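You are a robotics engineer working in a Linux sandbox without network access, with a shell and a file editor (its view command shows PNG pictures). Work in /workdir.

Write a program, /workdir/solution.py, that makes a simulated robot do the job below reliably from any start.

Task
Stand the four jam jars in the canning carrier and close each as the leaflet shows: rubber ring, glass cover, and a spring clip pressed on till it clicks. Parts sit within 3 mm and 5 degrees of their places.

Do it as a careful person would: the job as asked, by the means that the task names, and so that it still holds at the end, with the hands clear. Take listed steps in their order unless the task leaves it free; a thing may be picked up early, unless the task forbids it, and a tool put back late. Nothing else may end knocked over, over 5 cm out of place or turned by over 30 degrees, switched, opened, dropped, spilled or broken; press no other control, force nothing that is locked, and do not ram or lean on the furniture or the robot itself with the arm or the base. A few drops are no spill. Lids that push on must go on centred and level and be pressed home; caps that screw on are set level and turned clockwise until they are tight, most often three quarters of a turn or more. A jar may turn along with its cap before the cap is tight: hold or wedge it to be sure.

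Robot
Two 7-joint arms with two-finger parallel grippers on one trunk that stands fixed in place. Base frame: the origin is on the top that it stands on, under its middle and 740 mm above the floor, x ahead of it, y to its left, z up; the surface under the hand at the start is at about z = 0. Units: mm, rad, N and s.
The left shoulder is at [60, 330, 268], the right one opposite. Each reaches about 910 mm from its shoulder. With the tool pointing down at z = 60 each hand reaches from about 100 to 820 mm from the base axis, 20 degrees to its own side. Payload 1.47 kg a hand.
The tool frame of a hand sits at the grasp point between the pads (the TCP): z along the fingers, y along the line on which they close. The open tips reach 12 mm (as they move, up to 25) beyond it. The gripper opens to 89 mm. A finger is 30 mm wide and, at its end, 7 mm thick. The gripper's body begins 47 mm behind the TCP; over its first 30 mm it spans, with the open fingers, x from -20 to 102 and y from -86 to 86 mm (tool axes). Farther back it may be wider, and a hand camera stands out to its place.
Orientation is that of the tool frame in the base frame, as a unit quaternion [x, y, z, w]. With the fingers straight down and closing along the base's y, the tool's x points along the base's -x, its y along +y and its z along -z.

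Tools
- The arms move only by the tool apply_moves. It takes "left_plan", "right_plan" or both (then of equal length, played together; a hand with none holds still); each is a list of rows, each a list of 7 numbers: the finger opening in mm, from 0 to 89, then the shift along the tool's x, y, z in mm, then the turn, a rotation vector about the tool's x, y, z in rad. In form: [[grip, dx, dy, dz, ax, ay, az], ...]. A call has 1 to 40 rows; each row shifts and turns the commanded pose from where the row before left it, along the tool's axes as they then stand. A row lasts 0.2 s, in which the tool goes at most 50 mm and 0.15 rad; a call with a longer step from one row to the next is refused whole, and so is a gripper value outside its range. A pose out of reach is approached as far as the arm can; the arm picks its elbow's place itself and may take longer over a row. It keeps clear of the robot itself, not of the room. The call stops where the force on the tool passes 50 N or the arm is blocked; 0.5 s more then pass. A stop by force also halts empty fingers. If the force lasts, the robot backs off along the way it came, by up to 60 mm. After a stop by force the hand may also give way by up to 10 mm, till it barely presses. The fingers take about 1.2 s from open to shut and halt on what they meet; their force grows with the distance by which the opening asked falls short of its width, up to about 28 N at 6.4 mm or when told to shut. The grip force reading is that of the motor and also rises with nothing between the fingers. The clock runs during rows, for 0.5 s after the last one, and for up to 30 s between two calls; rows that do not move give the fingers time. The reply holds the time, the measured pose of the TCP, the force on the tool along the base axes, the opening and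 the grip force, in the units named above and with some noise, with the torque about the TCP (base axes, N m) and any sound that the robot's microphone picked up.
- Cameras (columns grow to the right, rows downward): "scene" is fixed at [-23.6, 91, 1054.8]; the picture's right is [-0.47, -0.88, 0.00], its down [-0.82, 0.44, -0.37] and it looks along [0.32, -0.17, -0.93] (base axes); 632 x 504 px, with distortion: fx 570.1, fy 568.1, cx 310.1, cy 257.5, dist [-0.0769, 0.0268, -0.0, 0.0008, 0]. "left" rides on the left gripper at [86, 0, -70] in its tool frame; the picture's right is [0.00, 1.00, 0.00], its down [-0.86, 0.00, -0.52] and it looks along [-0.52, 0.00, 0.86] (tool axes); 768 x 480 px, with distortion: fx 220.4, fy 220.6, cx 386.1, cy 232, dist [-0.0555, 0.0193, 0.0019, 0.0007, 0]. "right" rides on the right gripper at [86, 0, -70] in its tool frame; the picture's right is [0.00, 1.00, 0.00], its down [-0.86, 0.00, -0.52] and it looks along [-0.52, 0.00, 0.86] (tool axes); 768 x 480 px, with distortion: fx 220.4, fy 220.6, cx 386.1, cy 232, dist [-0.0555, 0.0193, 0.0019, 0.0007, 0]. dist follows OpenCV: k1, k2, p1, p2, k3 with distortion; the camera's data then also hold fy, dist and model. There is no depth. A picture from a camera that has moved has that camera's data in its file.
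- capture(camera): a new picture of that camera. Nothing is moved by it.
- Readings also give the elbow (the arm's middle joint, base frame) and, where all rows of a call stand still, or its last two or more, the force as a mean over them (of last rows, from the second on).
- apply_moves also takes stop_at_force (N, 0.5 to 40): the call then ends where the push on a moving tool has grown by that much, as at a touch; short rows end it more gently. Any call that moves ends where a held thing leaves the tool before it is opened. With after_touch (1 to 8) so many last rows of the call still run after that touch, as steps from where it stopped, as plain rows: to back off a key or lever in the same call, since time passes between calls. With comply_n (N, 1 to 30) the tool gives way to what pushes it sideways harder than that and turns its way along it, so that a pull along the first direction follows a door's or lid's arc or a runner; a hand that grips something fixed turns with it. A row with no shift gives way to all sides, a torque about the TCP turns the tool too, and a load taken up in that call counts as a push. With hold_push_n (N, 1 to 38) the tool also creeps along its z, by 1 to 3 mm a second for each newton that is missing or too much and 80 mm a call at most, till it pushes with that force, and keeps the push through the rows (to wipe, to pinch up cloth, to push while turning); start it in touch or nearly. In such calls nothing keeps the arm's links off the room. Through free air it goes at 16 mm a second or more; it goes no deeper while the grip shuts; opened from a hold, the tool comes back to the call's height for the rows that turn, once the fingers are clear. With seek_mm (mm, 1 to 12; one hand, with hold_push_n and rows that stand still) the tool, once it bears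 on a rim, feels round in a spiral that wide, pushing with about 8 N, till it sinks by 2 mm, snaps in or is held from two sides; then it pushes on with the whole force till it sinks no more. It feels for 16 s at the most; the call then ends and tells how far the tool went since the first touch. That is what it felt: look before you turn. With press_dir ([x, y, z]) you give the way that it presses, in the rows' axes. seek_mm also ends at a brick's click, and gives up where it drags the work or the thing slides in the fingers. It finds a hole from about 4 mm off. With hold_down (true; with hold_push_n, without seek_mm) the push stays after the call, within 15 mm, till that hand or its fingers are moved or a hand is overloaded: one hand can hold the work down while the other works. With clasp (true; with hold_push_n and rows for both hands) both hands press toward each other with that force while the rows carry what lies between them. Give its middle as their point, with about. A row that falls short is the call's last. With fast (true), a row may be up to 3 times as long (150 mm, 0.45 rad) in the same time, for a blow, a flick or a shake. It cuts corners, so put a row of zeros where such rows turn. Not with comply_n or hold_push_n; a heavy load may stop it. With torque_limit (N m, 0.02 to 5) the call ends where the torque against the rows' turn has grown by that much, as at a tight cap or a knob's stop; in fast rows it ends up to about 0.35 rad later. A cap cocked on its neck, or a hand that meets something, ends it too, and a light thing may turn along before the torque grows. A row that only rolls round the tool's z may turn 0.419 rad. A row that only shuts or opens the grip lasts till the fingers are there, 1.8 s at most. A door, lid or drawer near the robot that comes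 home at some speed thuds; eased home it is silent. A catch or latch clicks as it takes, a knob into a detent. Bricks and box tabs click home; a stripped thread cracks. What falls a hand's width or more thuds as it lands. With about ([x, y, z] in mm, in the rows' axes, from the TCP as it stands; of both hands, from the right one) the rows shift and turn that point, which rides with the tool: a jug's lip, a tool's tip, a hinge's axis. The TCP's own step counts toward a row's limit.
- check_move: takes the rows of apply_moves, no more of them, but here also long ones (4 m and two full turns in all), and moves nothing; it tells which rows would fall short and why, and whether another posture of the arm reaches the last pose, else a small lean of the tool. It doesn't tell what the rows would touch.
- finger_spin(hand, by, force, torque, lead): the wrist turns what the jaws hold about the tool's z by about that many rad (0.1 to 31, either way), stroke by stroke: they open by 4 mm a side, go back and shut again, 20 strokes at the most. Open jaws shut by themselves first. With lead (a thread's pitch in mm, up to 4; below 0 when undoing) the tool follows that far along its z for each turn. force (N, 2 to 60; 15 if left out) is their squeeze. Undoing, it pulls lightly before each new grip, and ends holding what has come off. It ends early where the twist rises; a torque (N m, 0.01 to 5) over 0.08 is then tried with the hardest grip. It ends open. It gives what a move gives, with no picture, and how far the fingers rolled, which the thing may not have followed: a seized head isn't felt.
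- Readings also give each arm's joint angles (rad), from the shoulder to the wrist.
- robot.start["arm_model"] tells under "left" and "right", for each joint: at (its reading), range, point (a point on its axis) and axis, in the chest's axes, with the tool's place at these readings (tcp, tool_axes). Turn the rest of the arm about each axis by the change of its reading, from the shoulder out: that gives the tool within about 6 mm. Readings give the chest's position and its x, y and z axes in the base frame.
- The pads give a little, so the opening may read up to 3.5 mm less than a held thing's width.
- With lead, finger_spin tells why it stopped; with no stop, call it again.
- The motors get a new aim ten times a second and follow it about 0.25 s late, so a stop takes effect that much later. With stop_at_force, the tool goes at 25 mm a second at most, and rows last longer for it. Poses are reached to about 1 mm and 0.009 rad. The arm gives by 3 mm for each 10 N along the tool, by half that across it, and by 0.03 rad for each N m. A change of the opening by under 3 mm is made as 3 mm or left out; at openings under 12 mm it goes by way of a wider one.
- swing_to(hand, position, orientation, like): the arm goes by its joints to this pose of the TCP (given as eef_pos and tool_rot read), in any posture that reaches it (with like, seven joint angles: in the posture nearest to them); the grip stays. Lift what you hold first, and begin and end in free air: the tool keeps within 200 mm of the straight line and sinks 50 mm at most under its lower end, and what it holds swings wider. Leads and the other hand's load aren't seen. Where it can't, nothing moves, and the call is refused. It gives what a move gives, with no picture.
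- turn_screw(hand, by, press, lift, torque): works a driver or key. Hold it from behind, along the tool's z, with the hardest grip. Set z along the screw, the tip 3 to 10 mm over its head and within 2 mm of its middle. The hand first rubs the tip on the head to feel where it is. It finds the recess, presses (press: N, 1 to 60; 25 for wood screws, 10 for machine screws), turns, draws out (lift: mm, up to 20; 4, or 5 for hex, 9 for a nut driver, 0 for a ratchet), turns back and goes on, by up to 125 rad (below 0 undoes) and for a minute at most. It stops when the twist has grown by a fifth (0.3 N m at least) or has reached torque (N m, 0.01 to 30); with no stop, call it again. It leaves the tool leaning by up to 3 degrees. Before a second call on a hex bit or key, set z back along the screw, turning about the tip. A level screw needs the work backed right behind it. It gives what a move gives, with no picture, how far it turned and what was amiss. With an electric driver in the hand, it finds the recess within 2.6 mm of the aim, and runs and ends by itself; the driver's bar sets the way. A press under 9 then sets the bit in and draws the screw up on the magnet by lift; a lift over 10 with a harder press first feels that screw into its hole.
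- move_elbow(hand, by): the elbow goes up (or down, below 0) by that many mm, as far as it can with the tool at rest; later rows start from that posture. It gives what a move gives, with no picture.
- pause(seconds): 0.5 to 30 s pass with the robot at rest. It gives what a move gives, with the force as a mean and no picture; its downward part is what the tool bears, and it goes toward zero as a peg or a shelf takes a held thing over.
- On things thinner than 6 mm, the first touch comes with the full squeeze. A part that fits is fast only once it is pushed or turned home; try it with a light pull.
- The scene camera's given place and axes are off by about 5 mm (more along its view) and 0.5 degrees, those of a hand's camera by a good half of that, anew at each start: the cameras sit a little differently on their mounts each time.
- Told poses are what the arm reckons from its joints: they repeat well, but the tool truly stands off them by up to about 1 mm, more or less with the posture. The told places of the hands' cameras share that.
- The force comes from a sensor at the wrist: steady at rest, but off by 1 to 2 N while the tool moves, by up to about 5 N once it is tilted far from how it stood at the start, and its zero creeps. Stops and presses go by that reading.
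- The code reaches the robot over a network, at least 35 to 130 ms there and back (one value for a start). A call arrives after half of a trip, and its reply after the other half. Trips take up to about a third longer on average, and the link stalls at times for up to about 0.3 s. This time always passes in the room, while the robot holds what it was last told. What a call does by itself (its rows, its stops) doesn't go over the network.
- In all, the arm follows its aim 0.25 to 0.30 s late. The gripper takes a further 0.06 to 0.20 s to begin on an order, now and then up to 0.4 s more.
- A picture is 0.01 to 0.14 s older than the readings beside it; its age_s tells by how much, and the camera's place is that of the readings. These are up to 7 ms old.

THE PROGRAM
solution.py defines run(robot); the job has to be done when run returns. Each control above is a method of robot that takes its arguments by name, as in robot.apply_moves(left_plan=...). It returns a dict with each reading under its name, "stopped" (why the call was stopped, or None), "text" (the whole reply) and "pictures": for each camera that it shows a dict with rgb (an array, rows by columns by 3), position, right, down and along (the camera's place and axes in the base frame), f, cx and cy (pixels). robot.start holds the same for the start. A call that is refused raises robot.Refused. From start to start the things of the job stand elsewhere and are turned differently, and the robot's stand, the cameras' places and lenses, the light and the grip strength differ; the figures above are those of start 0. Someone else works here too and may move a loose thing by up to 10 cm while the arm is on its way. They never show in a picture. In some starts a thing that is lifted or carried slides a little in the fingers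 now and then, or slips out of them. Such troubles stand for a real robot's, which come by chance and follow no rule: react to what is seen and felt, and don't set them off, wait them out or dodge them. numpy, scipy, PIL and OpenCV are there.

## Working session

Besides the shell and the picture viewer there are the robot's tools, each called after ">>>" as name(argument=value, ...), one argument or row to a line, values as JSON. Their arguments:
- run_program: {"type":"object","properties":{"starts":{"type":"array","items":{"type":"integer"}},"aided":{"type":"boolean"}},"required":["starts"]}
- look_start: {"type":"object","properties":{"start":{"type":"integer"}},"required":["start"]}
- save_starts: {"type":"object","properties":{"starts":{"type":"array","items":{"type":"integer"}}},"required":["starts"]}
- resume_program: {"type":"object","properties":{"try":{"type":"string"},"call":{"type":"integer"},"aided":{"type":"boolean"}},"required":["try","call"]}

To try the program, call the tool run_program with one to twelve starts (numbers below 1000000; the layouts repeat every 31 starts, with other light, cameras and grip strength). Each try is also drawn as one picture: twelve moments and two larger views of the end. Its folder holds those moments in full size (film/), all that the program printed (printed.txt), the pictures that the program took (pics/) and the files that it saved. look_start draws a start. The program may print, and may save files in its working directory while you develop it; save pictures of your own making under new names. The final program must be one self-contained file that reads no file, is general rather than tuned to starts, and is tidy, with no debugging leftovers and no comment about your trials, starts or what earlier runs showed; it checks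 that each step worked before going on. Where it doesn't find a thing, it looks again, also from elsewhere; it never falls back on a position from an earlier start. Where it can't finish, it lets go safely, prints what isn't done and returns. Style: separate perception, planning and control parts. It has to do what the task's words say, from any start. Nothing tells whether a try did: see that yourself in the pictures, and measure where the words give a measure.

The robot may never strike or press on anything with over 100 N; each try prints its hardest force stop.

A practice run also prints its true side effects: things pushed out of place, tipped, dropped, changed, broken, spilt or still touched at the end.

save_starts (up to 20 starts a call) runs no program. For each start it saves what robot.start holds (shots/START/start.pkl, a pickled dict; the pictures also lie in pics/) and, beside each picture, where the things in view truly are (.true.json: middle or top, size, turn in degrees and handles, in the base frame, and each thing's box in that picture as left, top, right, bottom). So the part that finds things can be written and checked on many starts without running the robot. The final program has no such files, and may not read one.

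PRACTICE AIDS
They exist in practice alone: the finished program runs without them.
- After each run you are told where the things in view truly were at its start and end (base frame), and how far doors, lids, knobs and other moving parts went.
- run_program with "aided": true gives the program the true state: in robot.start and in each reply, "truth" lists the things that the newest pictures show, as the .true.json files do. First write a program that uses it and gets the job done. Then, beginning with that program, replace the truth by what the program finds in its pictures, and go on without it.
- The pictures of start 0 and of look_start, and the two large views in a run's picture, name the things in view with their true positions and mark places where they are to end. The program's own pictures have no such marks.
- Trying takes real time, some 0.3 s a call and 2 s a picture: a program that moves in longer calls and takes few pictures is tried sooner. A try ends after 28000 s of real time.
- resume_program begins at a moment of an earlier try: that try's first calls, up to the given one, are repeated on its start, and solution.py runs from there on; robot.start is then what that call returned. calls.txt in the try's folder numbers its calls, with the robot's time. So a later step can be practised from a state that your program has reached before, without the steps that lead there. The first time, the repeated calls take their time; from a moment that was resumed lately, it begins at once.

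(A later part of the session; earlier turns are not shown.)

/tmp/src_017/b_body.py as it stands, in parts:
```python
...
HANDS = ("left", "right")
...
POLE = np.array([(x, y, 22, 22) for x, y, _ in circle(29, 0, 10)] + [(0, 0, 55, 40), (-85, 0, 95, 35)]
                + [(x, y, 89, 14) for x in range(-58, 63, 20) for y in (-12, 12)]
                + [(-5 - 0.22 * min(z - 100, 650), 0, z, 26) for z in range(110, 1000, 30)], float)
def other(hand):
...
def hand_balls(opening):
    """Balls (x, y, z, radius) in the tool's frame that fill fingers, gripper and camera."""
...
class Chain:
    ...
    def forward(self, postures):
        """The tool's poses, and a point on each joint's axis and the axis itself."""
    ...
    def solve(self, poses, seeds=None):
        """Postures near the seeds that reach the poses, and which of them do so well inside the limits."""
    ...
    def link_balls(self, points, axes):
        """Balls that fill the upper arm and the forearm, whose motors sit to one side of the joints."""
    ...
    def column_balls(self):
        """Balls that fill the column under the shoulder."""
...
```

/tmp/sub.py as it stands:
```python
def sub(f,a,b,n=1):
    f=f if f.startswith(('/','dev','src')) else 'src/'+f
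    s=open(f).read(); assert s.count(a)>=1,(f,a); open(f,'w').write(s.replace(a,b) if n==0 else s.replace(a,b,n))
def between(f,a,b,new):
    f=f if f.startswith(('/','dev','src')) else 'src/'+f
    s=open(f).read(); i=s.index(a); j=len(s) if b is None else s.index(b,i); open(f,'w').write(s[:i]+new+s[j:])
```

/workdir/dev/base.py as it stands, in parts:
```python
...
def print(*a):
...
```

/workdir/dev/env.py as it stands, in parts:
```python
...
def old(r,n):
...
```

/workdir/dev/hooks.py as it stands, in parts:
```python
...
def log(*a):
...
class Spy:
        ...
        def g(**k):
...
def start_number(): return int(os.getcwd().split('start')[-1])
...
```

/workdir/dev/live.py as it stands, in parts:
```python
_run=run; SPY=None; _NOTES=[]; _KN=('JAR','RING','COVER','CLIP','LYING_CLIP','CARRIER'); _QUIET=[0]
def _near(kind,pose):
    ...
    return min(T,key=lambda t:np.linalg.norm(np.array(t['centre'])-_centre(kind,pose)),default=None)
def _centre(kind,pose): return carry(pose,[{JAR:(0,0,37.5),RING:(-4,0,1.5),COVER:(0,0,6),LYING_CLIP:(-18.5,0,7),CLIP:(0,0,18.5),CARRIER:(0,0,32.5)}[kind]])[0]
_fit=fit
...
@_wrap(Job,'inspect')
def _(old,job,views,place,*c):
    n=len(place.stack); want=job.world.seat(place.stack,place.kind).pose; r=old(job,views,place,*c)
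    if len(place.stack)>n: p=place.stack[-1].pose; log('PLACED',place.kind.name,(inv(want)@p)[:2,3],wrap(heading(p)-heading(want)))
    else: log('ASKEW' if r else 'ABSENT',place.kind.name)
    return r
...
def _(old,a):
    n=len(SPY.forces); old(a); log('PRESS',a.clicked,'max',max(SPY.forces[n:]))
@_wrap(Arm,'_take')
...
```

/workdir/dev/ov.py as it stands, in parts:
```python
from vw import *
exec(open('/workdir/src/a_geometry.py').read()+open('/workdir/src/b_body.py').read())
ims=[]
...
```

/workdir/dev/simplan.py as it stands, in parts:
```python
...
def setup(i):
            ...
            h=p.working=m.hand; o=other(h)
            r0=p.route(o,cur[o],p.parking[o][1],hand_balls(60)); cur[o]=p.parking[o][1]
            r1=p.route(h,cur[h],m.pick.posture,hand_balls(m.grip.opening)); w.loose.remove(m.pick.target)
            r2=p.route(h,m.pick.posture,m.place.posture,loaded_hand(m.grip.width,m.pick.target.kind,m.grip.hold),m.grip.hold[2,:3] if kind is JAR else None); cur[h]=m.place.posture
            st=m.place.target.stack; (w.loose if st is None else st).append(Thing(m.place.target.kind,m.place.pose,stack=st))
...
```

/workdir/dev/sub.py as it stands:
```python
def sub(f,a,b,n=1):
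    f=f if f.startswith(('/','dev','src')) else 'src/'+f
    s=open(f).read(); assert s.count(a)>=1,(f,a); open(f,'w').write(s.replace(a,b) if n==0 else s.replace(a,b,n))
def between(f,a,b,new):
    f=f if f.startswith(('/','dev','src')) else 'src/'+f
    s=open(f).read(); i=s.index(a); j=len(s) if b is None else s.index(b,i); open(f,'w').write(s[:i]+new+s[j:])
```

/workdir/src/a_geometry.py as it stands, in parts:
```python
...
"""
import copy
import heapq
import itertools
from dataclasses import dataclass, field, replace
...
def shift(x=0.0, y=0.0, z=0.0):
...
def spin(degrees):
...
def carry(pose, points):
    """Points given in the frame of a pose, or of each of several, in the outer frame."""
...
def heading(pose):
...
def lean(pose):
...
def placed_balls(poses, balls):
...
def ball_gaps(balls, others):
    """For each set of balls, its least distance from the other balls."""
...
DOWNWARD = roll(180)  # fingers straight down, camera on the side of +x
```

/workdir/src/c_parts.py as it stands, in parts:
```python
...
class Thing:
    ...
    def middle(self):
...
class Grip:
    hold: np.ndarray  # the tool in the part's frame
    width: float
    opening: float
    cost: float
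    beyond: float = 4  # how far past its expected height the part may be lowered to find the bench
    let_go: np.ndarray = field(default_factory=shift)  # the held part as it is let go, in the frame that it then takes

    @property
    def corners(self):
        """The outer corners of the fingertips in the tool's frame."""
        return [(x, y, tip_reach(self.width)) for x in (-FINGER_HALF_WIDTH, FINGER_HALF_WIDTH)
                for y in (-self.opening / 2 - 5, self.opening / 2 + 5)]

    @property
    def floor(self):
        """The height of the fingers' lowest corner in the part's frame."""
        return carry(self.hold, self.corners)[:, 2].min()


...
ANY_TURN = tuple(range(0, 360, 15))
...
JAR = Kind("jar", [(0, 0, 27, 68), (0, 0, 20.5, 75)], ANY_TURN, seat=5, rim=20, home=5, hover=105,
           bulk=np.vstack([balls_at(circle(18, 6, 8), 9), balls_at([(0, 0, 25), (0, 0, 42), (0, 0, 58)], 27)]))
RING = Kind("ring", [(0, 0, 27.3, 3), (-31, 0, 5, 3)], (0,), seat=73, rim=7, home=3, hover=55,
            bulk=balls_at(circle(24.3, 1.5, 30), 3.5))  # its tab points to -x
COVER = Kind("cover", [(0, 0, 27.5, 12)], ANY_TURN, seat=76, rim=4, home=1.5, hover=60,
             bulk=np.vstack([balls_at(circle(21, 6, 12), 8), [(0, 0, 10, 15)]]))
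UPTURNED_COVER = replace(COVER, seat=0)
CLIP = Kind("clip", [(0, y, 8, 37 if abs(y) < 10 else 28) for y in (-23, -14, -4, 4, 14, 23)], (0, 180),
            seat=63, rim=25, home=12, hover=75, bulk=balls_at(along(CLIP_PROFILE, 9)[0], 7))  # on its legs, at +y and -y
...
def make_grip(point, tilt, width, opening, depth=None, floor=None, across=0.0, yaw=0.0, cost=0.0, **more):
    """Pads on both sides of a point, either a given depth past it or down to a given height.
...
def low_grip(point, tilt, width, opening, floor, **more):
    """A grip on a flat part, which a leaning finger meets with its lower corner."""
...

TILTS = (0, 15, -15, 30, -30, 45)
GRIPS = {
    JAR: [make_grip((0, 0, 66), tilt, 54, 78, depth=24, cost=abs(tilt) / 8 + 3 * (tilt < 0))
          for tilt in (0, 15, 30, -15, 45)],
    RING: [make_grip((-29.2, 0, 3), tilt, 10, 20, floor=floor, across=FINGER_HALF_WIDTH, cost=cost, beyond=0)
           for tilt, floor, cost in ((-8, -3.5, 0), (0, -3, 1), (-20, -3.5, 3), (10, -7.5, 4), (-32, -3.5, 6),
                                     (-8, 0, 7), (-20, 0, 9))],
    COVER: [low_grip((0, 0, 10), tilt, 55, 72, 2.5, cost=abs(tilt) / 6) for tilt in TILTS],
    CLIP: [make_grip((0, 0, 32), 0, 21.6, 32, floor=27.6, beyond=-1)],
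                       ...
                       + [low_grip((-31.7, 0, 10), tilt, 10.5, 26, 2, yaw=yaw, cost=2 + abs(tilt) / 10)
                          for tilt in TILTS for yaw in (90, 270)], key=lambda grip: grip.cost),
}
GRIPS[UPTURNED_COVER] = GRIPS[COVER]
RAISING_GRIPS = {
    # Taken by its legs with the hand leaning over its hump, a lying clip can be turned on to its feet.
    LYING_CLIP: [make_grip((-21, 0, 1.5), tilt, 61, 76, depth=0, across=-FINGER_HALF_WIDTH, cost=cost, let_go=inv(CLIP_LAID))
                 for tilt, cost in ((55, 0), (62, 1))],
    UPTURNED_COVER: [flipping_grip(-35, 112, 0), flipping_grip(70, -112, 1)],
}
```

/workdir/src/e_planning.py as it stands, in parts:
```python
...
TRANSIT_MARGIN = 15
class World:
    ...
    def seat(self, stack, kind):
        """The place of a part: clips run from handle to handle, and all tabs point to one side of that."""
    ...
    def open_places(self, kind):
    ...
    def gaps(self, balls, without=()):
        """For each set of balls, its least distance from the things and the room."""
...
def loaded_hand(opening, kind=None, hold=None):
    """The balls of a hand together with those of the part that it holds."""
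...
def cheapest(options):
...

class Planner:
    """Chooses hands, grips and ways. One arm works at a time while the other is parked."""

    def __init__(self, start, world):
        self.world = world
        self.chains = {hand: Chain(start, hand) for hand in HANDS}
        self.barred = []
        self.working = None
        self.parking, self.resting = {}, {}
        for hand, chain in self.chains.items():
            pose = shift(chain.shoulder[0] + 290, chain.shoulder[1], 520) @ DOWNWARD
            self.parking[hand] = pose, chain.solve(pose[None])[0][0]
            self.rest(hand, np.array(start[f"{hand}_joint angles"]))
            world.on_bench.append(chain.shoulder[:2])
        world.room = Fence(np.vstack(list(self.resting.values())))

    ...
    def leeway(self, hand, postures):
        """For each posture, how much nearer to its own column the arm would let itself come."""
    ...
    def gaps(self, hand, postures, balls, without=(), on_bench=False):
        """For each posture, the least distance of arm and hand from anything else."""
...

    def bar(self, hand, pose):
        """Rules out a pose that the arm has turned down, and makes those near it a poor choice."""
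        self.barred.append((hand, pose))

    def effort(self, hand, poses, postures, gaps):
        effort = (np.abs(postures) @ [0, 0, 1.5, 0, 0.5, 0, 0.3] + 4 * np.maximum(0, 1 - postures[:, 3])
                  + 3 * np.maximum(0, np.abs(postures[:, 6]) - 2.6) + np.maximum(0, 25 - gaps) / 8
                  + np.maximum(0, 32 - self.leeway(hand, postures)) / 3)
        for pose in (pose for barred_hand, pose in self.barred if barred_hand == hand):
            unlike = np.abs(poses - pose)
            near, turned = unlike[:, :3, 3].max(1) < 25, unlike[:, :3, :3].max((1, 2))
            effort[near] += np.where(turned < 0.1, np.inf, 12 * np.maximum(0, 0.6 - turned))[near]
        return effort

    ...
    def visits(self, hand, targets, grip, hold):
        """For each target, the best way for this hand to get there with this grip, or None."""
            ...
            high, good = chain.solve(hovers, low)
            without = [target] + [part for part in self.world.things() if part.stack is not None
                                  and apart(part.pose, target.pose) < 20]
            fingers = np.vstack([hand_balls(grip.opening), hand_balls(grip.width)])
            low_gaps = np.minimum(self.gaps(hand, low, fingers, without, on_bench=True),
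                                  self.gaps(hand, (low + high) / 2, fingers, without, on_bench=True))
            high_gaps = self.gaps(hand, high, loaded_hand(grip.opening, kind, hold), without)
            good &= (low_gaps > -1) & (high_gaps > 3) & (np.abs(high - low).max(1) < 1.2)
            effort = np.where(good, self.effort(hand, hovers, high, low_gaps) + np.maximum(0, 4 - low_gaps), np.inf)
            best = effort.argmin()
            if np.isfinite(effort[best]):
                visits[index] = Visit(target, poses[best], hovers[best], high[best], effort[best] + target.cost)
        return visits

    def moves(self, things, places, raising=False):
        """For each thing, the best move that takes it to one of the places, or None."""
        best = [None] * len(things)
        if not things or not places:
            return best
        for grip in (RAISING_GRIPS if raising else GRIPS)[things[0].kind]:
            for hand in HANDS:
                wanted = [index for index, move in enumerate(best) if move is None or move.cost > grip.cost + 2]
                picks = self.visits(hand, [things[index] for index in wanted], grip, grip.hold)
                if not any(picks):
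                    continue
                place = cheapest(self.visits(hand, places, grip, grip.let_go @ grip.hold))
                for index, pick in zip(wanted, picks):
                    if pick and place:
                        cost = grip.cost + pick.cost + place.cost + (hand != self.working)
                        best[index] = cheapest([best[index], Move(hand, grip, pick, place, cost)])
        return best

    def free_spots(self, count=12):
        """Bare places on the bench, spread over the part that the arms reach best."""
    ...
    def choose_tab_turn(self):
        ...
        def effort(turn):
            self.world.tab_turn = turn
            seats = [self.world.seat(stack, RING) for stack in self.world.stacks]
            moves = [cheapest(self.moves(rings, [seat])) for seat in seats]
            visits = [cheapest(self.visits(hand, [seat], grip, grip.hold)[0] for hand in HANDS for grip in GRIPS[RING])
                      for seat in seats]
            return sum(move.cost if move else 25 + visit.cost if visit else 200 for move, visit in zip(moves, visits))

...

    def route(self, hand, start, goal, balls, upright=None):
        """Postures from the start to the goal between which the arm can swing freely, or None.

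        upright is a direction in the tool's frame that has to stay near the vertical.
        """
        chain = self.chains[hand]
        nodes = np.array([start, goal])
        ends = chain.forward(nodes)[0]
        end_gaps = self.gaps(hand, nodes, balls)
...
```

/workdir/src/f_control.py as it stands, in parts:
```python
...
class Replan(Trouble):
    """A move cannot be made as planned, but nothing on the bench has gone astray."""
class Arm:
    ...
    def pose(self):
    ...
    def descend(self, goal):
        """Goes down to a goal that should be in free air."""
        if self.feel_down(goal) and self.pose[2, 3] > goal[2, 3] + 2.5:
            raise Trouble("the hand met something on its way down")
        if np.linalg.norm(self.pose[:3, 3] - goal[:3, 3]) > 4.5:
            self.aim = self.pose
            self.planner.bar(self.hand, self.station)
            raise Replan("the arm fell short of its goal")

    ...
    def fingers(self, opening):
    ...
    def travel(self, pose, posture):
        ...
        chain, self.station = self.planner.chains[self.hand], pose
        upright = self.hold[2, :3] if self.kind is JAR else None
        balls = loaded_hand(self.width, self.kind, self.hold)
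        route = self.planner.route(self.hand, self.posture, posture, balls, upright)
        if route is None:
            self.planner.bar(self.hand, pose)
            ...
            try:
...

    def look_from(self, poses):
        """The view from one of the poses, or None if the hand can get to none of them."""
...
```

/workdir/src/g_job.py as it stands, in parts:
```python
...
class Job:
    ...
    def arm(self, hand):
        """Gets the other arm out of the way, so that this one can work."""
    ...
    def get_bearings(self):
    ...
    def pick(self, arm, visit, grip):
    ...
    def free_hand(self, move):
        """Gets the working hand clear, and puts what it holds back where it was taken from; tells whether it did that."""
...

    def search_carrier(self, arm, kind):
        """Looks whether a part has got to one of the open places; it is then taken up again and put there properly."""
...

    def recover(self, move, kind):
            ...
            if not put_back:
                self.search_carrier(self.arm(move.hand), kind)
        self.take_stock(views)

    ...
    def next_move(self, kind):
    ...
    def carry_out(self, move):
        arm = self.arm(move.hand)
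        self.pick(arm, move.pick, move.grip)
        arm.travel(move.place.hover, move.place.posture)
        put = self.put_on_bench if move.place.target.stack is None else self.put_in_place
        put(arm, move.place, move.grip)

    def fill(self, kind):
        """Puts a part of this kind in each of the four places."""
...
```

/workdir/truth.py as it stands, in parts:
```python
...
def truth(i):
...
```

```bash
cd /workdir; python3 - <<'EOF'
exec(open('dev/sub.py').read())
sub('g_job.py','def search_carrier(self, arm, kind)','def search_places(self, arm, kind)')
sub('g_job.py','self.search_carrier(self.arm','self.search_places(self.arm')
EOF
cat > /tmp/t.py <<'EOF'
__name__='x'; exec(open('/workdir/dev/simplan.py').read())
def terms(p,hand,postures,balls):
    chain = p.chains[hand]; tool, points, axes = chain.forward(postures)
    own, links = placed_balls(tool, balls), chain.link_balls(points, axes); body = np.concatenate([own, links], 1)
    return np.array([p.world.gaps(body),p.world.room.gaps(body).min(1), (own[...,2]-own[...,3]).min(1), p.leeway(hand, postures), ball_gaps(body, np.vstack([POLE, p.resting[other(hand)]])) - 5, ball_gaps(own, chain.column_balls()), ball_gaps(own, links[:, :4])]).T.round()
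for i,kind,xy in ((4,JAR,(105,203)),(8,JAR,(158,381)),(15,JAR,(196,338)),(6,COVER,(105,31)),(7,COVER,(28,215)),(10,JAR,(57,190)),(16,JAR,(19,-131)),(26,JAR,(124,461)),(30,JAR,(-8,161))):
    s,w,p=setup(i); t=min(w.loose,key=lambda t:np.linalg.norm(t.middle-xy))
    m=p.next_move([t],w.open_places(JAR) if kind is JAR else [w.seat(st,kind) for st in w.stacks])
    if m is None: print(i,'none'); continue
    h=m.hand; b=loaded_hand(m.grip.width,kind,m.grip.hold)
    r1=p.route(h,p.parking[h][1],m.pick.posture,hand_balls(m.grip.opening)); w.loose.remove(t)
    r2=p.route(h,m.pick.posture,m.place.posture,b,m.grip.hold[2,:3] if kind is JAR else None)
    print(i,t.middle,h,'tilt',round(180-lean(m.grip.hold)),'cost',round(m.cost),r1 is not None,r2 is not None,'seat' if m.place.target.stack is not None else 'spot',m.place.pose[:2,3]); print('  ',m.pick.posture,m.place.posture); print('  ',*terms(p,h,np.array([m.pick.posture,m.place.posture]),b))
EOF
OMP_NUM_THREADS=1 python3 /tmp/t.py
```

```text
4 [105. 203.] left tilt 45 cost 9 True False seat [323.82 -33.74]
   [ 0.82 -0.45  0.    2.71  0.21  1.64 -2.91] [ 0.93 -0.18 -0.02  2.85 -0.12 -0.32  0.07]
   [ 79.  84. 102.  32. 141.  41.  39.] [ 53. 152. 107.  76. 197. 175. 188.]
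8 [158. 381.] right tilt 30 cost 10 False True seat [330.59  86.88]
   [ 1.27  0.87  0.05  1.03  0.52  1.16 -1.52] [ 1.   -0.08 -0.    2.52 -0.    0.17  0.  ]
   [144. 149. 102. 240.   3. 577. 427.] [ 53. 160. 107. 132. 192. 280. 277.]
15 [196. 338.] right tilt 0 cost 4 False True seat [402.23  81.06]
   [ 1.37  0.85 -0.    0.96 -0.    1.33  0.32] [ 0.88  0.27 -0.    1.86 -0.    1.01  0.02]
   [ 93. 193. 102. 243.  18. 577. 430.] [ 53. 214. 107. 188. 167. 433. 377.]
6 [105.  31.] right tilt 0 cost 4 True True seat [ 312.23 -228.66]
   [ 1.45 -0.09  0.    2.61 -0.    0.62  0.92] [ 0.38 -0.63  0.    2.8  -0.    0.98 -0.  ]
   [133. 219.  55. 125.   8. 251. 266.] [ 76. 114. 131.  90. 185. 171. 182.]
7 [ 28. 215.] left tilt 30 cost 7 True False seat [217.6  -50.59]
   [ 1.84 -0.55  0.    2.96  0.    1.25  0.  ] [1.18 0.31 0.   1.82 0.   1.54 0.01]
   [ 54.  59.  55.  39.  23.  36. 107.] [ 76. 184. 131. 191. 118. 329. 350.]
10 [ 57. 190.] left tilt 30 cost 8 True True seat [305.82 -11.74]
   [ 2.07 -0.82 -0.    2.87 -0.27  1.55  2.66] [ 0.98 -0.34 -0.04  2.78 -0.02  0.18  0.  ]
   [ 28.  33. 102.  29.  48.  37.  76.] [ 53. 106. 107.  96. 190. 208. 224.]
16 [  19. -131.] left tilt 0 cost 5 False False seat [ 452.62 -193.05]
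   [ 1.66  0.05  0.    2.16  0.    0.93 -0.43] [ 0.93  0.7  -0.    1.2   0.    1.24 -0.36]
   [132. 137. 102. 163.  14. 356. 347.] [ 53. 108. 107. 233.  97. 548. 422.]
26 [124. 461.] left tilt 30 cost 8 True True seat [266.58  82.16]
   [-0.61 -0.83 -0.    2.88 -0.29  1.53  2.6 ] [ 1.   -0.73  0.01  2.96 -0.62  0.59  1.18]
   [126. 222. 102.  36. 138.  45.  79.] [ 53. 135. 107.  47. 161. 146. 150.]
30 [ -8. 161.] left tilt 30 cost 7 True False seat [200.18 -32.74]
   [ 2.41 -0.7  -0.    2.82 -0.35  1.43  2.52] [ 1.17 -0.44 -0.01  2.79  0.65  0.39 -1.05]
   [ 41.  46. 102.  67.  60.  76. 108.] [ 45.  50. 107.  68.  97. 194. 218.]
```

```bash
cd /workdir; python3 - <<'EOF'
exec(open('dev/sub.py').read())
f='e_planning.py'
between(f,'    def route(self',None,'''    def vias(self, hand, start, goal, upright):
        """Two lots of postures that a way may lead through: over its ends, and scattered along it."""
        chain = self.chains[hand]
        ends = chain.forward(np.array([start, goal]))[0]
        outward = ends[:, :2, 3] - chain.shoulder[:2]
        inward = outward * (380 / np.linalg.norm(outward, axis=1, keepdims=True) - 1)
        over = [(shift(*(share * way), rise) @ pose, posture) for pose, posture, way in zip(ends, (start, goal), inward)
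                for share in (0, 0.5, 1) for rise in (0, 35, 80, 150, 250) if share or rise]
        yield chain.solve(*map(np.array, zip(*over)))
        seeds, dice = np.linspace(start, goal, 60), np.random.default_rng(0)
        poses = chain.forward(seeds)[0]
        poses[:, :2, 3] += dice.normal(0, 70, (len(seeds), 2))
        poses[:, 2, 3] = ends[:, 2, 3].min() + dice.uniform(0, 220, len(seeds))
        if upright is not None:
            poses[:, :3, :3] = Rotation.from_rotvec(np.cross(poses[:, :3, :3] @ upright, (0, 0, 1))).as_matrix() @ poses[:, :3, :3]
        yield chain.solve(poses, seeds)

    def route(self, hand, start, goal, opening, kind=None, hold=None):
        """Postures from the start to the goal between which the arm can swing freely, or None. A jar stays upright."""
        chain, balls, nodes = self.chains[hand], loaded_hand(opening, kind, hold), np.array([start, goal])
        upright = hold[2, :3] if kind is JAR else None
        ends, end_gaps = chain.forward(nodes)[0], self.gaps(hand, nodes, balls)

        @functools.cache
        def is_free(first, second):
            a, b = nodes[first], nodes[second]
            postures = np.linspace(a, b, int(np.max(np.abs(b - a) / [.04, .04, .05, .05, .06, .06, .15])) + 3)
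            tool = chain.forward(postures)[0]
            from_ends = np.linalg.norm(tool[:, None, :3, 3] - ends[:, :3, 3], axis=2)
            needed = np.minimum(TRANSIT_MARGIN, (end_gaps - 1 + 0.1 * from_ends).min(1))
            return ((upright is None or (tool[:, 2, :3] @ upright > 0.93).all())
                    and all((self.gaps(hand, postures[part], balls) >= needed[part]).all()
                            for part in (slice(2, None, 6), slice(None))))

        for postures, good in self.vias(hand, start, goal, upright):
            nodes = np.vstack([nodes, postures[good & (self.gaps(hand, postures, balls) > TRANSIT_MARGIN)]])
            path = shortest_path(nodes * [1, 1, 1, 1, 0.5, 0.5, 0.3], is_free)
            if path:
                return nodes[path]
        return None
''')
sub(f,'''class Planner:''','''def shortest_path(nodes, is_free):
    """The numbers of the nodes on the shortest way from the first to the second, or None."""
    queue, done = [(0.0, 0.0, [0])], set()
    while queue:
        _, length, path = heapq.heappop(queue)
        if path[-1] in done or (len(path) > 1 and not is_free(*path[-2:])):
            continue
        if path[-1] == 1:
            return path
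        done.add(path[-1])
        lengths = length + 0.3 + np.linalg.norm(nodes - nodes[path[-1]], axis=1)
        for node in set(range(len(nodes))) - done:
            heapq.heappush(queue, (lengths[node] + np.linalg.norm(nodes[node] - nodes[1]), lengths[node], path + [node]))
    return None


class Planner:''')
sub('a_geometry.py','import copy\n','import copy\nimport functools\n')
between(f,'    def bar(self','    def effort','''    def shun(self, hand, pose):
        """Makes a pose that has not worked out, and those near it, a poor choice."""
        self.shunned.append((hand, pose))

''')
sub(f,'self.barred = []','self.shunned = []')
between(f,'        for pose in (pose for barred_hand','        return effort','''        for pose in (pose for shunning, pose in self.shunned if shunning == hand):
            unlike = np.abs(poses - pose)
            effort += 20 * np.maximum(0, 0.6 - unlike[:, :3, :3].max((1, 2))) * (unlike[:, :3, 3].max(1) < 25)
''')
sub(f,'self.effort(hand, hovers, high, low_gaps)','self.effort(hand, hovers, high, np.minimum(low_gaps, high_gaps))')
sub('f_control.py','planner.bar(','planner.shun(',0)
between('f_control.py','        upright = self.hold','        if route is None','''        route = self.planner.route(self.hand, self.posture, posture, self.width, self.kind, self.hold)
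''')
sub('g_job.py','''        self.pick(arm, move.pick, move.grip)
''','''        if not self.planner.can_carry(move):
            raise Replan("there is no free way for the part")
        self.pick(arm, move.pick, move.grip)
''')
sub('g_job.py','''        put(arm, move.place, move.grip)
''','''        put(arm, move.place, move.grip)
        self.planner.shunned.clear()
''')
s=open('src/'+f).read()
open('src/'+f,'w').write(s+'''
    def can_carry(self, move):
        """Whether there is a way from the one end of a move to the other; if not, both are shunned."""
        pick, place, grip = move.pick, move.place, move.grip
        if self.route(move.hand, pick.posture, place.posture, grip.width, pick.target.kind, grip.hold) is not None:
            return True
        self.shun(move.hand, pick.hover)
        self.shun(move.hand, place.hover)
        return False
''')
sub('c_parts.py','''for tilt in TILTS for yaw in (90, 270)], key''','''for tilt in TILTS for yaw in (90, 270)]
                       + [low_grip((-9, y, 10), tilt, 3, 22, 2, yaw=yaw, cost=8 + abs(tilt) / 10)
                          for y in (-29.2, 29.2) for tilt in (0, 20) for yaw in (0, 180)], key''')
sub('/tmp/t.py','''r1=p.route(h,p.parking[h][1],m.pick.posture,hand_balls(m.grip.opening)); w.loose.remove(t)
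    r2=p.route(h,m.pick.posture,m.place.posture,b,m.grip.hold[2,:3] if kind is JAR else None)''','''t0=time.time(); r1=p.route(h,p.parking[h][1],m.pick.posture,m.grip.opening)
    r2=p.route(h,m.pick.posture,m.place.posture,m.grip.width,kind,m.grip.hold); print('%.1fs'%(time.time()-t0),end=' ')''')
sub('/tmp/t.py','r1 is not None,r2 is not None','r1 is not None and len(r1),r2 is not None and len(r2)')
sub('/tmp/t.py',"; print('  ',m.pick.posture,m.place.posture); print('  ',*terms(p,h,np.array([m.pick.posture,m.place.posture]),b))","")
sub('/tmp/t.py','(30,JAR,(-8,161))','(30,JAR,(-8,161)),(11,CLIP,(163,-312)),(0,CLIP,(168,-359))')
EOF
OMP_NUM_THREADS=1 python3 /tmp/t.py; python3 -c "
import sys; sys.path.insert(0,'/workdir')
from truth import truth
for t in truth(16): print(t['name'],t['centre'],t['yaw'])"; python3 --version
```

```text
0.2s 4 [105. 203.] left tilt 45 cost 9 2 3 seat [323.82 -33.74]
0.2s 8 [158. 381.] right tilt 30 cost 10 3 2 seat [330.59  86.88]
0.2s 15 [196. 338.] right tilt 0 cost 4 3 2 seat [402.23  81.06]
0.0s 6 [105.  31.] right tilt 0 cost 4 2 2 seat [ 312.23 -228.66]
0.2s 7 [ 28. 215.] left tilt 30 cost 7 2 3 seat [217.6  -50.59]
0.1s 10 [ 57. 190.] left tilt 30 cost 8 2 3 seat [305.82 -11.74]
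0.5s 16 [  19. -131.] left tilt 0 cost 5 False False seat [ 452.62 -193.05]
0.0s 26 [124. 461.] left tilt 30 cost 8 2 2 seat [266.58  82.16]
0.3s 30 [ -8. 161.] left tilt 30 cost 7 3 False seat [200.18 -32.74]
0.1s 11 [ 163.5  -311.99] left tilt 15 cost 10 2 2 spot [265.  75.]
0.1s 0 [ 168.25 -359.43] left tilt 15 cost 15 2 3 spot [340.  60.]
canning carrier [513.0, -192.0, 33.0] 46.0
fresh jam jar [19.0, -131.0, 38.0] -33.0
rubber sealing ring [721.0, -61.0, 17.0] 2.0
glass cover [383.0, 89.0, 6.0] 134.0
fresh jam jar [309.0, -129.0, 38.0] 129.0
rubber sealing ring [795.0, -62.0, 17.0] -2.0
glass cover [147.0, 91.0, 6.0] -27.0
fresh jam jar [269.0, 171.0, 38.0] 108.0
rubber sealing ring [714.0, 20.0, 17.0] -1.0
glass cover [281.0, 11.0, 6.0] -69.0
fresh jam jar [524.0, 80.0, 38.0] 94.0
rubber sealing ring [795.0, 21.0, 17.0] 0.0
glass cover [216.0, -283.0, 6.0] -142.0
spring clip [708.0, 119.0, 7.0] 176.0
spring clip [743.0, 222.0, 7.0] 177.0
spring clip [611.0, 80.0, 7.0] 155.0
Python 3.13.15
```

View /workdir/shots/16/pics/000_scene.png

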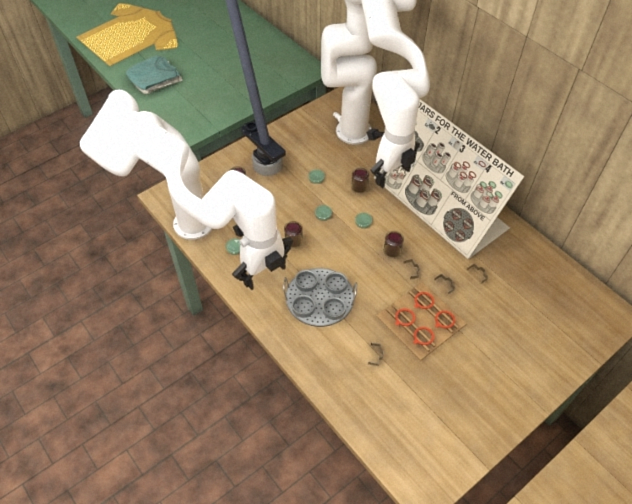

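```bash
cd /workdir; python3 - <<'EOF'
exec(open('dev/sub.py').read())
f='c_parts.py'
sub(f,'''    beyond: float = 4 ''','''    final: bool = True  # whether the part can be put in its place with it
    beyond: float = 4 ''')
sub(f,'''TILTS = (0''','''def wall_grip(angle, tilt):
    """A leaning grip on the wall of a ring, to fetch one that lies too far out to be taken by its tab."""
    return make_grip(carry(spin(angle), [(0, 24.3, 1.5)])[0], tilt, 6, 22, floor=-2, across=-np.sign(tilt) * 12, yaw=angle,
                     cost=8, final=False, beyond=0, let_go=shift(z=3))


TILTS = (0''')
sub(f,'''                                     (-8, 0, 7), (-20, 0, 9))],''','''                                     (-8, 0, 7), (-20, 0, 9))]
    + [wall_grip(angle, 30) for angle in range(135, 406, 45)],''')
sub('e_planning.py','''            for hand in HANDS:
                wanted''','''            for hand in HANDS if grip.final or places[0].stack is None else ():
                wanted''')
sub('e_planning.py','for hand in HANDS for grip in GRIPS[RING])','for hand in HANDS for grip in GRIPS[RING]\n                               if grip.final)')
sub('dev/live.py',"""def _(old,job,views,place,*c):
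    n=len(place.stack); want=job.world.seat(place.stack,place.kind).pose; r=old(job,views,place,*c)""","""def _(old,job,arm,place):
    n=len(place.stack); want=place.pose; old(job,arm,place); r=True""")
sub('dev/live.py',"n=len(SPY.forces); old(a); log('PRESS',a.clicked,'max',max(SPY.forces[n:]))","n=len(SPY.forces); r=old(a); log('PRESS',a.clicked,'max',max(SPY.forces[n:])); return r")
sub('dev/live.py',"'LYING_CLIP','CARRIER')","'LYING_CLIP','CARRIER','UPTURNED_COVER')")
sub('dev/live.py',"COVER:(0,0,6),","COVER:(0,0,6),UPTURNED_COVER:(0,0,6),")
s=open('dev/simplan.py').read()
s=s.replace("hand_balls(60))","60)").replace("hand_balls(m.grip.opening)); w.loose.remove(m.pick.target)","m.grip.opening)").replace("loaded_hand(m.grip.width,m.pick.target.kind,m.grip.hold),m.grip.hold[2,:3] if kind is JAR else None); cur","m.grip.width,m.pick.target.kind,m.grip.hold); w.loose.remove(m.pick.target); cur")
open('dev/simplan.py','w').write(s)
EOF
cat > dev/ex11.py <<'EOF'

def _work(job):
    job.get_bearings(); w,p=job.world,job.planner
    def do(m):
        log('MOVE',m.hand,m.pick.target.kind.name,m.pick.pose[:3,3].round(),'-> spot',m.place.pose[:3,3].round(),'tilt',round(180-lean(m.grip.hold)),'w',m.grip.width,'cost',m.cost)
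        try: job.carry_out(m); return True
        except Replan: job.free_hand(m); return False
    def shots(tag,t):
        a=job.arms[p.working]; SPY.tag=tag
        for turn in (-90,0,90): a.look_from(np.array([shift(*t.middle,84)@spin(turn+d)@DOWNWARD for d in (0,30,-30,60)]))
        SPY.tag='work'
    def bench(kind): return [Thing(kind,shift(*s)@spin(a)) for s in p.free_spots(6) for a in ((0,) if kind.turns==ANY_TURN else range(0,360,45))]
    tab=[g for g in GRIPS[RING] if g.final]; wall=[g for g in GRIPS[RING] if not g.final]
    ring=max([t for t in w.loose if t.kind is RING],key=lambda t:t.pose[0,3])
    try:
        for grips in (wall,tab[-2:-1],tab[-1:]):
            GRIPS[RING]=grips
            for _ in range(3):
                m=cheapest(p.moves([ring],bench(RING)))
                if m is None: log('NOMOVE'); break
                if do(m): ring=w.loose[-1]; break
    except Trouble: job.free_hand(m)
    flips=RAISING_GRIPS[UPTURNED_COVER]
    cover=min([t for t in w.loose if t.kind is COVER],key=lambda t:np.linalg.norm(t.middle-(350,0)))
    job.arm('left' if cover.middle[1]>0 else 'right').fingers(72); shots('upright',cover)
    for i in range(4):
        RAISING_GRIPS[UPTURNED_COVER]=flips[(i+start_number())%2:][:1]; cover.kind=UPTURNED_COVER
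        try:
            for _ in range(3):
                m=cheapest(p.moves([cover],bench(COVER),raising=True))
                if m is None:
                    log('NOMOVE'); m=cheapest(p.moves([cover],bench(COVER))); do(m); cover=w.loose[-1]; cover.kind=UPTURNED_COVER; continue
                if do(m): cover=w.loose[-1]; break
        except Trouble: job.free_hand(m); break
        shots('flip%d'%i,cover)
Job.work=_work
EOF
./build.sh dev/hooks.py dev/live.py dev/ex11.py; OMP_NUM_THREADS=1 timeout 300 python3 dev/simplan.py 16
```

```text
16 ring:FAIL[[795.0, -58.0], [795.0, 25.0]] clL> clip:FAIL[] 32
```

```bash
cd /workdir; cat > /tmp/t2.py <<'EOF'
__name__='x'; exec(open('/workdir/dev/simplan.py').read())
s,w,p=setup(16)
for t in [t for t in w.loose if t.kind is RING and t.pose[0,3]>780]:
  print(t.pose[:3,3],heading(t.pose))
  for tilt in (30,40):
   for a in range(135,406,45):
    g=wall_grip(a,tilt)
    for h in HANDS:
        c=(t.pose@g.hold)[None]; ch=p.chains[h]; d=np.linalg.norm(c[0,:3,3]-247*c[0,:3,2]-ch.shoulder); q,ok=ch.solve(c)
        if d<730: print(tilt,a,h,round(d),ok,q,p.gaps(h,q,hand_balls(22),[t],True),p.visits(h,[t],g,g.hold)[0] is not None)
EOF
OMP_NUM_THREADS=1 python3 /tmp/t2.py
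```

```text
[795.14 -58.    15.  ] 88.0
30 225 left 725 [False] [[ 0.4   1.39  0.06  0.65  0.21  0.76 -0.54]] [-29.56] False
30 270 left 710 [ True] [[ 0.52  1.32 -0.04  0.66 -0.3   0.71  0.66]] [-1.21] False
30 270 right 682 [ True] [[ 0.45  1.11 -0.05  1.04 -0.35  0.55  0.73]] [-1.21] False
30 315 right 660 [ True] [[ 0.32  1.02  0.06  1.22  0.36  0.45 -0.7 ]] [-1.17] False
30 360 right 722 [False] [[ 0.21  1.32  0.07  0.65  0.48  1.15 -1.49]] [-17.91] False
40 225 left 689 [ True] [[ 0.39  1.27  0.09  0.84  0.46  0.43 -0.8 ]] [-1.1] False
40 270 left 676 [ True] [[ 0.55  1.17 -0.11  1.   -0.58  0.4   0.98]] [-1.1] False
40 270 right 648 [ True] [[ 0.5   1.05 -0.14  1.23 -0.67  0.3   1.08]] [-1.1] False
40 315 right 625 [ True] [[ 0.25  0.98  0.18  1.37  0.68  0.21 -1.07]] [-1.02] False
40 360 right 714 [ True] [[ 0.16  1.28  0.07  0.7   0.7   1.1  -1.67]] [2.38] True
[795.  25.  15.] 90.0
30 225 left 694 [ True] [[ 0.3   1.18  0.05  0.91  0.33  0.6  -0.71]] [-1.21] False
30 270 left 672 [ True] [[ 0.42  1.07 -0.05  1.12 -0.33  0.49  0.67]] [-1.21] False
30 270 right 719 [False] [[ 0.55  1.35 -0.07  0.65 -0.29  0.77  0.71]] [-10.04] False
30 315 right 691 [ True] [[ 0.43  1.18  0.04  0.93  0.26  0.55 -0.53]] [-1.17] False
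40 225 left 660 [ True] [[ 0.26  1.1   0.13  1.14  0.63  0.34 -1.04]] [-1.1] False
40 270 left 637 [ True] [[ 0.48  1.02 -0.16  1.29 -0.64  0.24  1.02]] [-1.1] False
40 270 right 686 [ True] [[ 0.57  1.22 -0.1   0.91 -0.58  0.48  1.02]] [-1.1] False
40 315 left 726 [False] [[ 0.59  1.38 -0.11  0.65 -0.63  1.16  1.6 ]] [-28.12] False
40 315 right 655 [ True] [[ 0.39  1.1   0.13  1.17  0.51  0.25 -0.83]] [-1.02] False
```

```bash
cd /workdir; python3 - <<'EOF'
exec(open('dev/sub.py').read())
between('c_parts.py','def wall_grip','TILTS = (0','''def wall_grip(angle):
    """A leaning grip on the wall of a ring, to fetch one that lies too far out to be taken by its tab."""
    wall = carry(spin(angle), [(0, 24.3, 1.5)])[0]
    return make_grip(wall, 30, 6, 22, floor=0, across=-12, yaw=angle, cost=8, final=False, beyond=2)


''')
sub('c_parts.py','wall_grip(angle, 30)','wall_grip(angle)')
EOF
./build.sh dev/hooks.py dev/live.py dev/ex11.py; OMP_NUM_THREADS=1 timeout 300 python3 dev/simplan.py 16
```

```text
16 riR30>w6c24 riR30>w6c24 clL> clip:FAIL[] 41
```

>>> run_program(
  starts=[16,33,37],
  aided=true,
)

```text
start 16: the program ran to its end; ended at 317 s after 250 calls; force stops 0; side effects: none; picture: runs/020_start16/film.png
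truly, at the start (base frame, mm): canning carrier middle [513.0, -192.0, 33.0], turned 46.0 degrees; fresh jam jar middle [19.0, -131.0, 38.0], turned -33.0 degrees; rubber sealing ring middle [721.0, -61.0, 17.0], turned 2.0 degrees; glass cover middle [383.0, 89.0, 6.0], turned 134.0 degrees; fresh jam jar middle [309.0, -129.0, 38.0], turned 129.0 degrees; rubber sealing ring middle [795.0, -62.0, 17.0], turned -2.0 degrees; glass cover middle [147.0, 91.0, 6.0], turned -27.0 degrees; fresh jam jar middle [269.0, 171.0, 38.0], turned 108.0 degrees; rubber sealing ring middle [714.0, 20.0, 17.0], turned -1.0 degrees; glass cover middle [281.0, 11.0, 6.0], turned -69.0 degrees; fresh jam jar middle [524.0, 80.0, 38.0], turned 94.0 degrees; rubber sealing ring middle [795.0, 21.0, 17.0], turned 0.0 degrees; glass cover middle [216.0, -283.0, 6.0], turned -142.0 degrees; spring clip middle [708.0, 119.0, 7.0], turned 176.0 degrees; spring clip middle [743.0, 222.0, 7.0], turned 177.0 degrees; spring clip middle [611.0, 80.0, 7.0], turned 155.0 degrees
truly, at the end (base frame, mm): canning carrier middle [513.0, -192.0, 33.0], turned 46.0 degrees; fresh jam jar middle [19.0, -131.0, 38.0], turned -33.0 degrees; rubber sealing ring middle [721.0, -61.0, 17.0], turned 2.0 degrees; glass cover middle [383.0, 89.0, 6.0], turned 134.0 degrees; fresh jam jar middle [309.0, -129.0, 38.0], turned 129.0 degrees; rubber sealing ring middle [396.0, -31.0, 2.0], turned -45.0 degrees; glass cover middle [147.0, 91.0, 6.0], turned -27.0 degrees; fresh jam jar middle [269.0, 171.0, 38.0], turned 108.0 degrees; rubber sealing ring middle [714.0, 20.0, 17.0], turned -1.0 degrees; glass cover middle [281.0, 10.0, 6.0], turned -69.0 degrees; fresh jam jar middle [524.0, 80.0, 38.0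], turned 94.0 degrees; rubber sealing ring middle [795.0, 21.0, 17.0], turned 0.0 degrees; glass cover middle [216.0, -283.0, 6.0], turned -142.0 degrees; spring clip middle [708.0, 119.0, 7.0], turned 176.0 degrees; spring clip middle [743.0, 222.0, 7.0], turned 177.0 degrees; spring clip middle [611.0, 80.0, 7.0], turned 155.0 degrees

start 33: the program ran to its end; ended at 344 s after 272 calls; force stops 0; side effects: none; picture: runs/020_start33/film.png
truly, at the start (base frame, mm): canning carrier middle [284.0, 26.0, 33.0], turned -147.0 degrees; fresh jam jar middle [209.0, 423.0, 38.0], turned 106.0 degrees; rubber sealing ring middle [287.0, -170.0, 17.0], turned -91.0 degrees; glass cover middle [499.0, 180.0, 6.0], turned 43.0 degrees; fresh jam jar middle [482.0, 346.0, 38.0], turned 169.0 degrees; rubber sealing ring middle [281.0, -244.0, 17.0], turned -89.0 degrees; glass cover middle [282.0, 529.0, 6.0], turned -80.0 degrees; fresh jam jar middle [370.0, 253.0, 38.0], turned 62.0 degrees; rubber sealing ring middle [370.0, -155.0, 17.0], turned -90.0 degrees; glass cover middle [192.0, 253.0, 6.0], turned -173.0 degrees; fresh jam jar middle [348.0, 347.0, 38.0], turned 36.0 degrees; rubber sealing ring middle [369.0, -240.0, 17.0], turned -92.0 degrees; glass cover middle [505.0, 71.0, 6.0], turned -32.0 degrees; spring clip middle [579.0, -169.0, 7.0], turned 19.0 degrees; spring clip middle [460.0, -397.0, 7.0], turned 176.0 degrees; spring clip middle [490.0, -37.0, 7.0], turned 87.0 degrees
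truly, at the end (base frame, mm): canning carrier middle [284.0, 26.0, 33.0], turned -147.0 degrees; fresh jam jar middle [209.0, 423.0, 38.0], turned 106.0 degrees; rubber sealing ring middle [287.0, -170.0, 17.0], turned -91.0 degrees; glass cover middle [499.0, 180.0, 6.0], turned 43.0 degrees; fresh jam jar middle [482.0, 346.0, 38.0], turned 169.0 degrees; rubber sealing ring middle [281.0, -244.0, 17.0], turned -89.0 degrees; glass cover middle [282.0, 529.0, 6.0], turned -80.0 degrees; fresh jam jar middle [370.0, 253.0, 38.0], turned 62.0 degrees; rubber sealing ring middle [487.0, -138.0, 2.0], turned -45.0 degrees; glass cover middle [192.0, 253.0, 6.0], turned -173.0 degrees; fresh jam jar middle [348.0, 347.0, 38.0], turned 36.0 degrees; rubber sealing ring middle [369.0, -240.0, 17.0], turned -92.0 degrees; glass cover middle [509.0, 72.0, 6.0], turned -32.0 degrees; spring clip middle [579.0, -169.0, 7.0], turned 19.0 degrees; spring clip middle [460.0, -397.0, 7.0], turned 176.0 degrees; spring clip middle [490.0, -40.0, 7.0], turned 87.0 degrees

start 37: the program ran to its end; ended at 365 s after 269 calls; force stops 0; side effects: none; picture: runs/020_start37/film.png
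truly, at the start (base frame, mm): canning carrier middle [264.0, -265.0, 33.0], turned -8.0 degrees; fresh jam jar middle [273.0, -98.0, 38.0], turned 53.0 degrees; rubber sealing ring middle [284.0, -461.0, 17.0], turned -94.0 degrees; glass cover middle [617.0, -47.0, 6.0], turned -56.0 degrees; fresh jam jar middle [414.0, 116.0, 38.0], turned 164.0 degrees; rubber sealing ring middle [280.0, -545.0, 17.0], turned -90.0 degrees; fresh jam jar middle [433.0, -139.0, 38.0], turned -84.0 degrees; rubber sealing ring middle [370.0, -455.0, 17.0], turned -90.0 degrees; glass cover middle [305.0, 77.0, 6.0], turned 30.0 degrees; fresh jam jar middle [462.0, 5.0, 38.0], turned 12.0 degrees; rubber sealing ring middle [370.0, -545.0, 17.0], turned -90.0 degrees; glass cover middle [105.0, 31.0, 6.0], turned -56.0 degrees; spring clip middle [485.0, -451.0, 7.0], turned -160.0 degrees; spring clip middle [497.0, -574.0, 7.0], turned -98.0 degrees; spring clip middle [448.0, -280.0, 7.0], turned -85.0 degrees; spring clip middle [527.0, -312.0, 7.0], turned 10.0 degrees
truly, at the end (base frame, mm): canning carrier middle [264.0, -265.0, 33.0], turned -8.0 degrees; fresh jam jar middle [273.0, -98.0, 38.0], turned 53.0 degrees; rubber sealing ring middle [284.0, -461.0, 17.0], turned -94.0 degrees; glass cover middle [617.0, -47.0, 6.0], turned -56.0 degrees; fresh jam jar middle [414.0, 116.0, 38.0], turned 164.0 degrees; rubber sealing ring middle [280.0, -545.0, 17.0], turned -90.0 degrees; glass cover middle [207.0, 207.0, 6.0], turned 48.0 degrees; fresh jam jar middle [433.0, -139.0, 38.0], turned -84.0 degrees; rubber sealing ring middle [370.0, -455.0, 17.0], turned -90.0 degrees; glass cover middle [307.0, 80.0, 6.0], turned 32.0 degrees; fresh jam jar middle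 [462.0, 5.0, 38.0], turned 12.0 degrees; rubber sealing ring middle [505.0, -377.0, 2.0], turned -136.0 degrees; glass cover middle [105.0, 31.0, 6.0], turned -56.0 degrees; spring clip middle [485.0, -451.0, 7.0], turned -160.0 degrees; spring clip middle [497.0, -574.0, 7.0], turned -98.0 degrees; spring clip middle [448.0, -280.0, 7.0], turned -85.0 degrees
```

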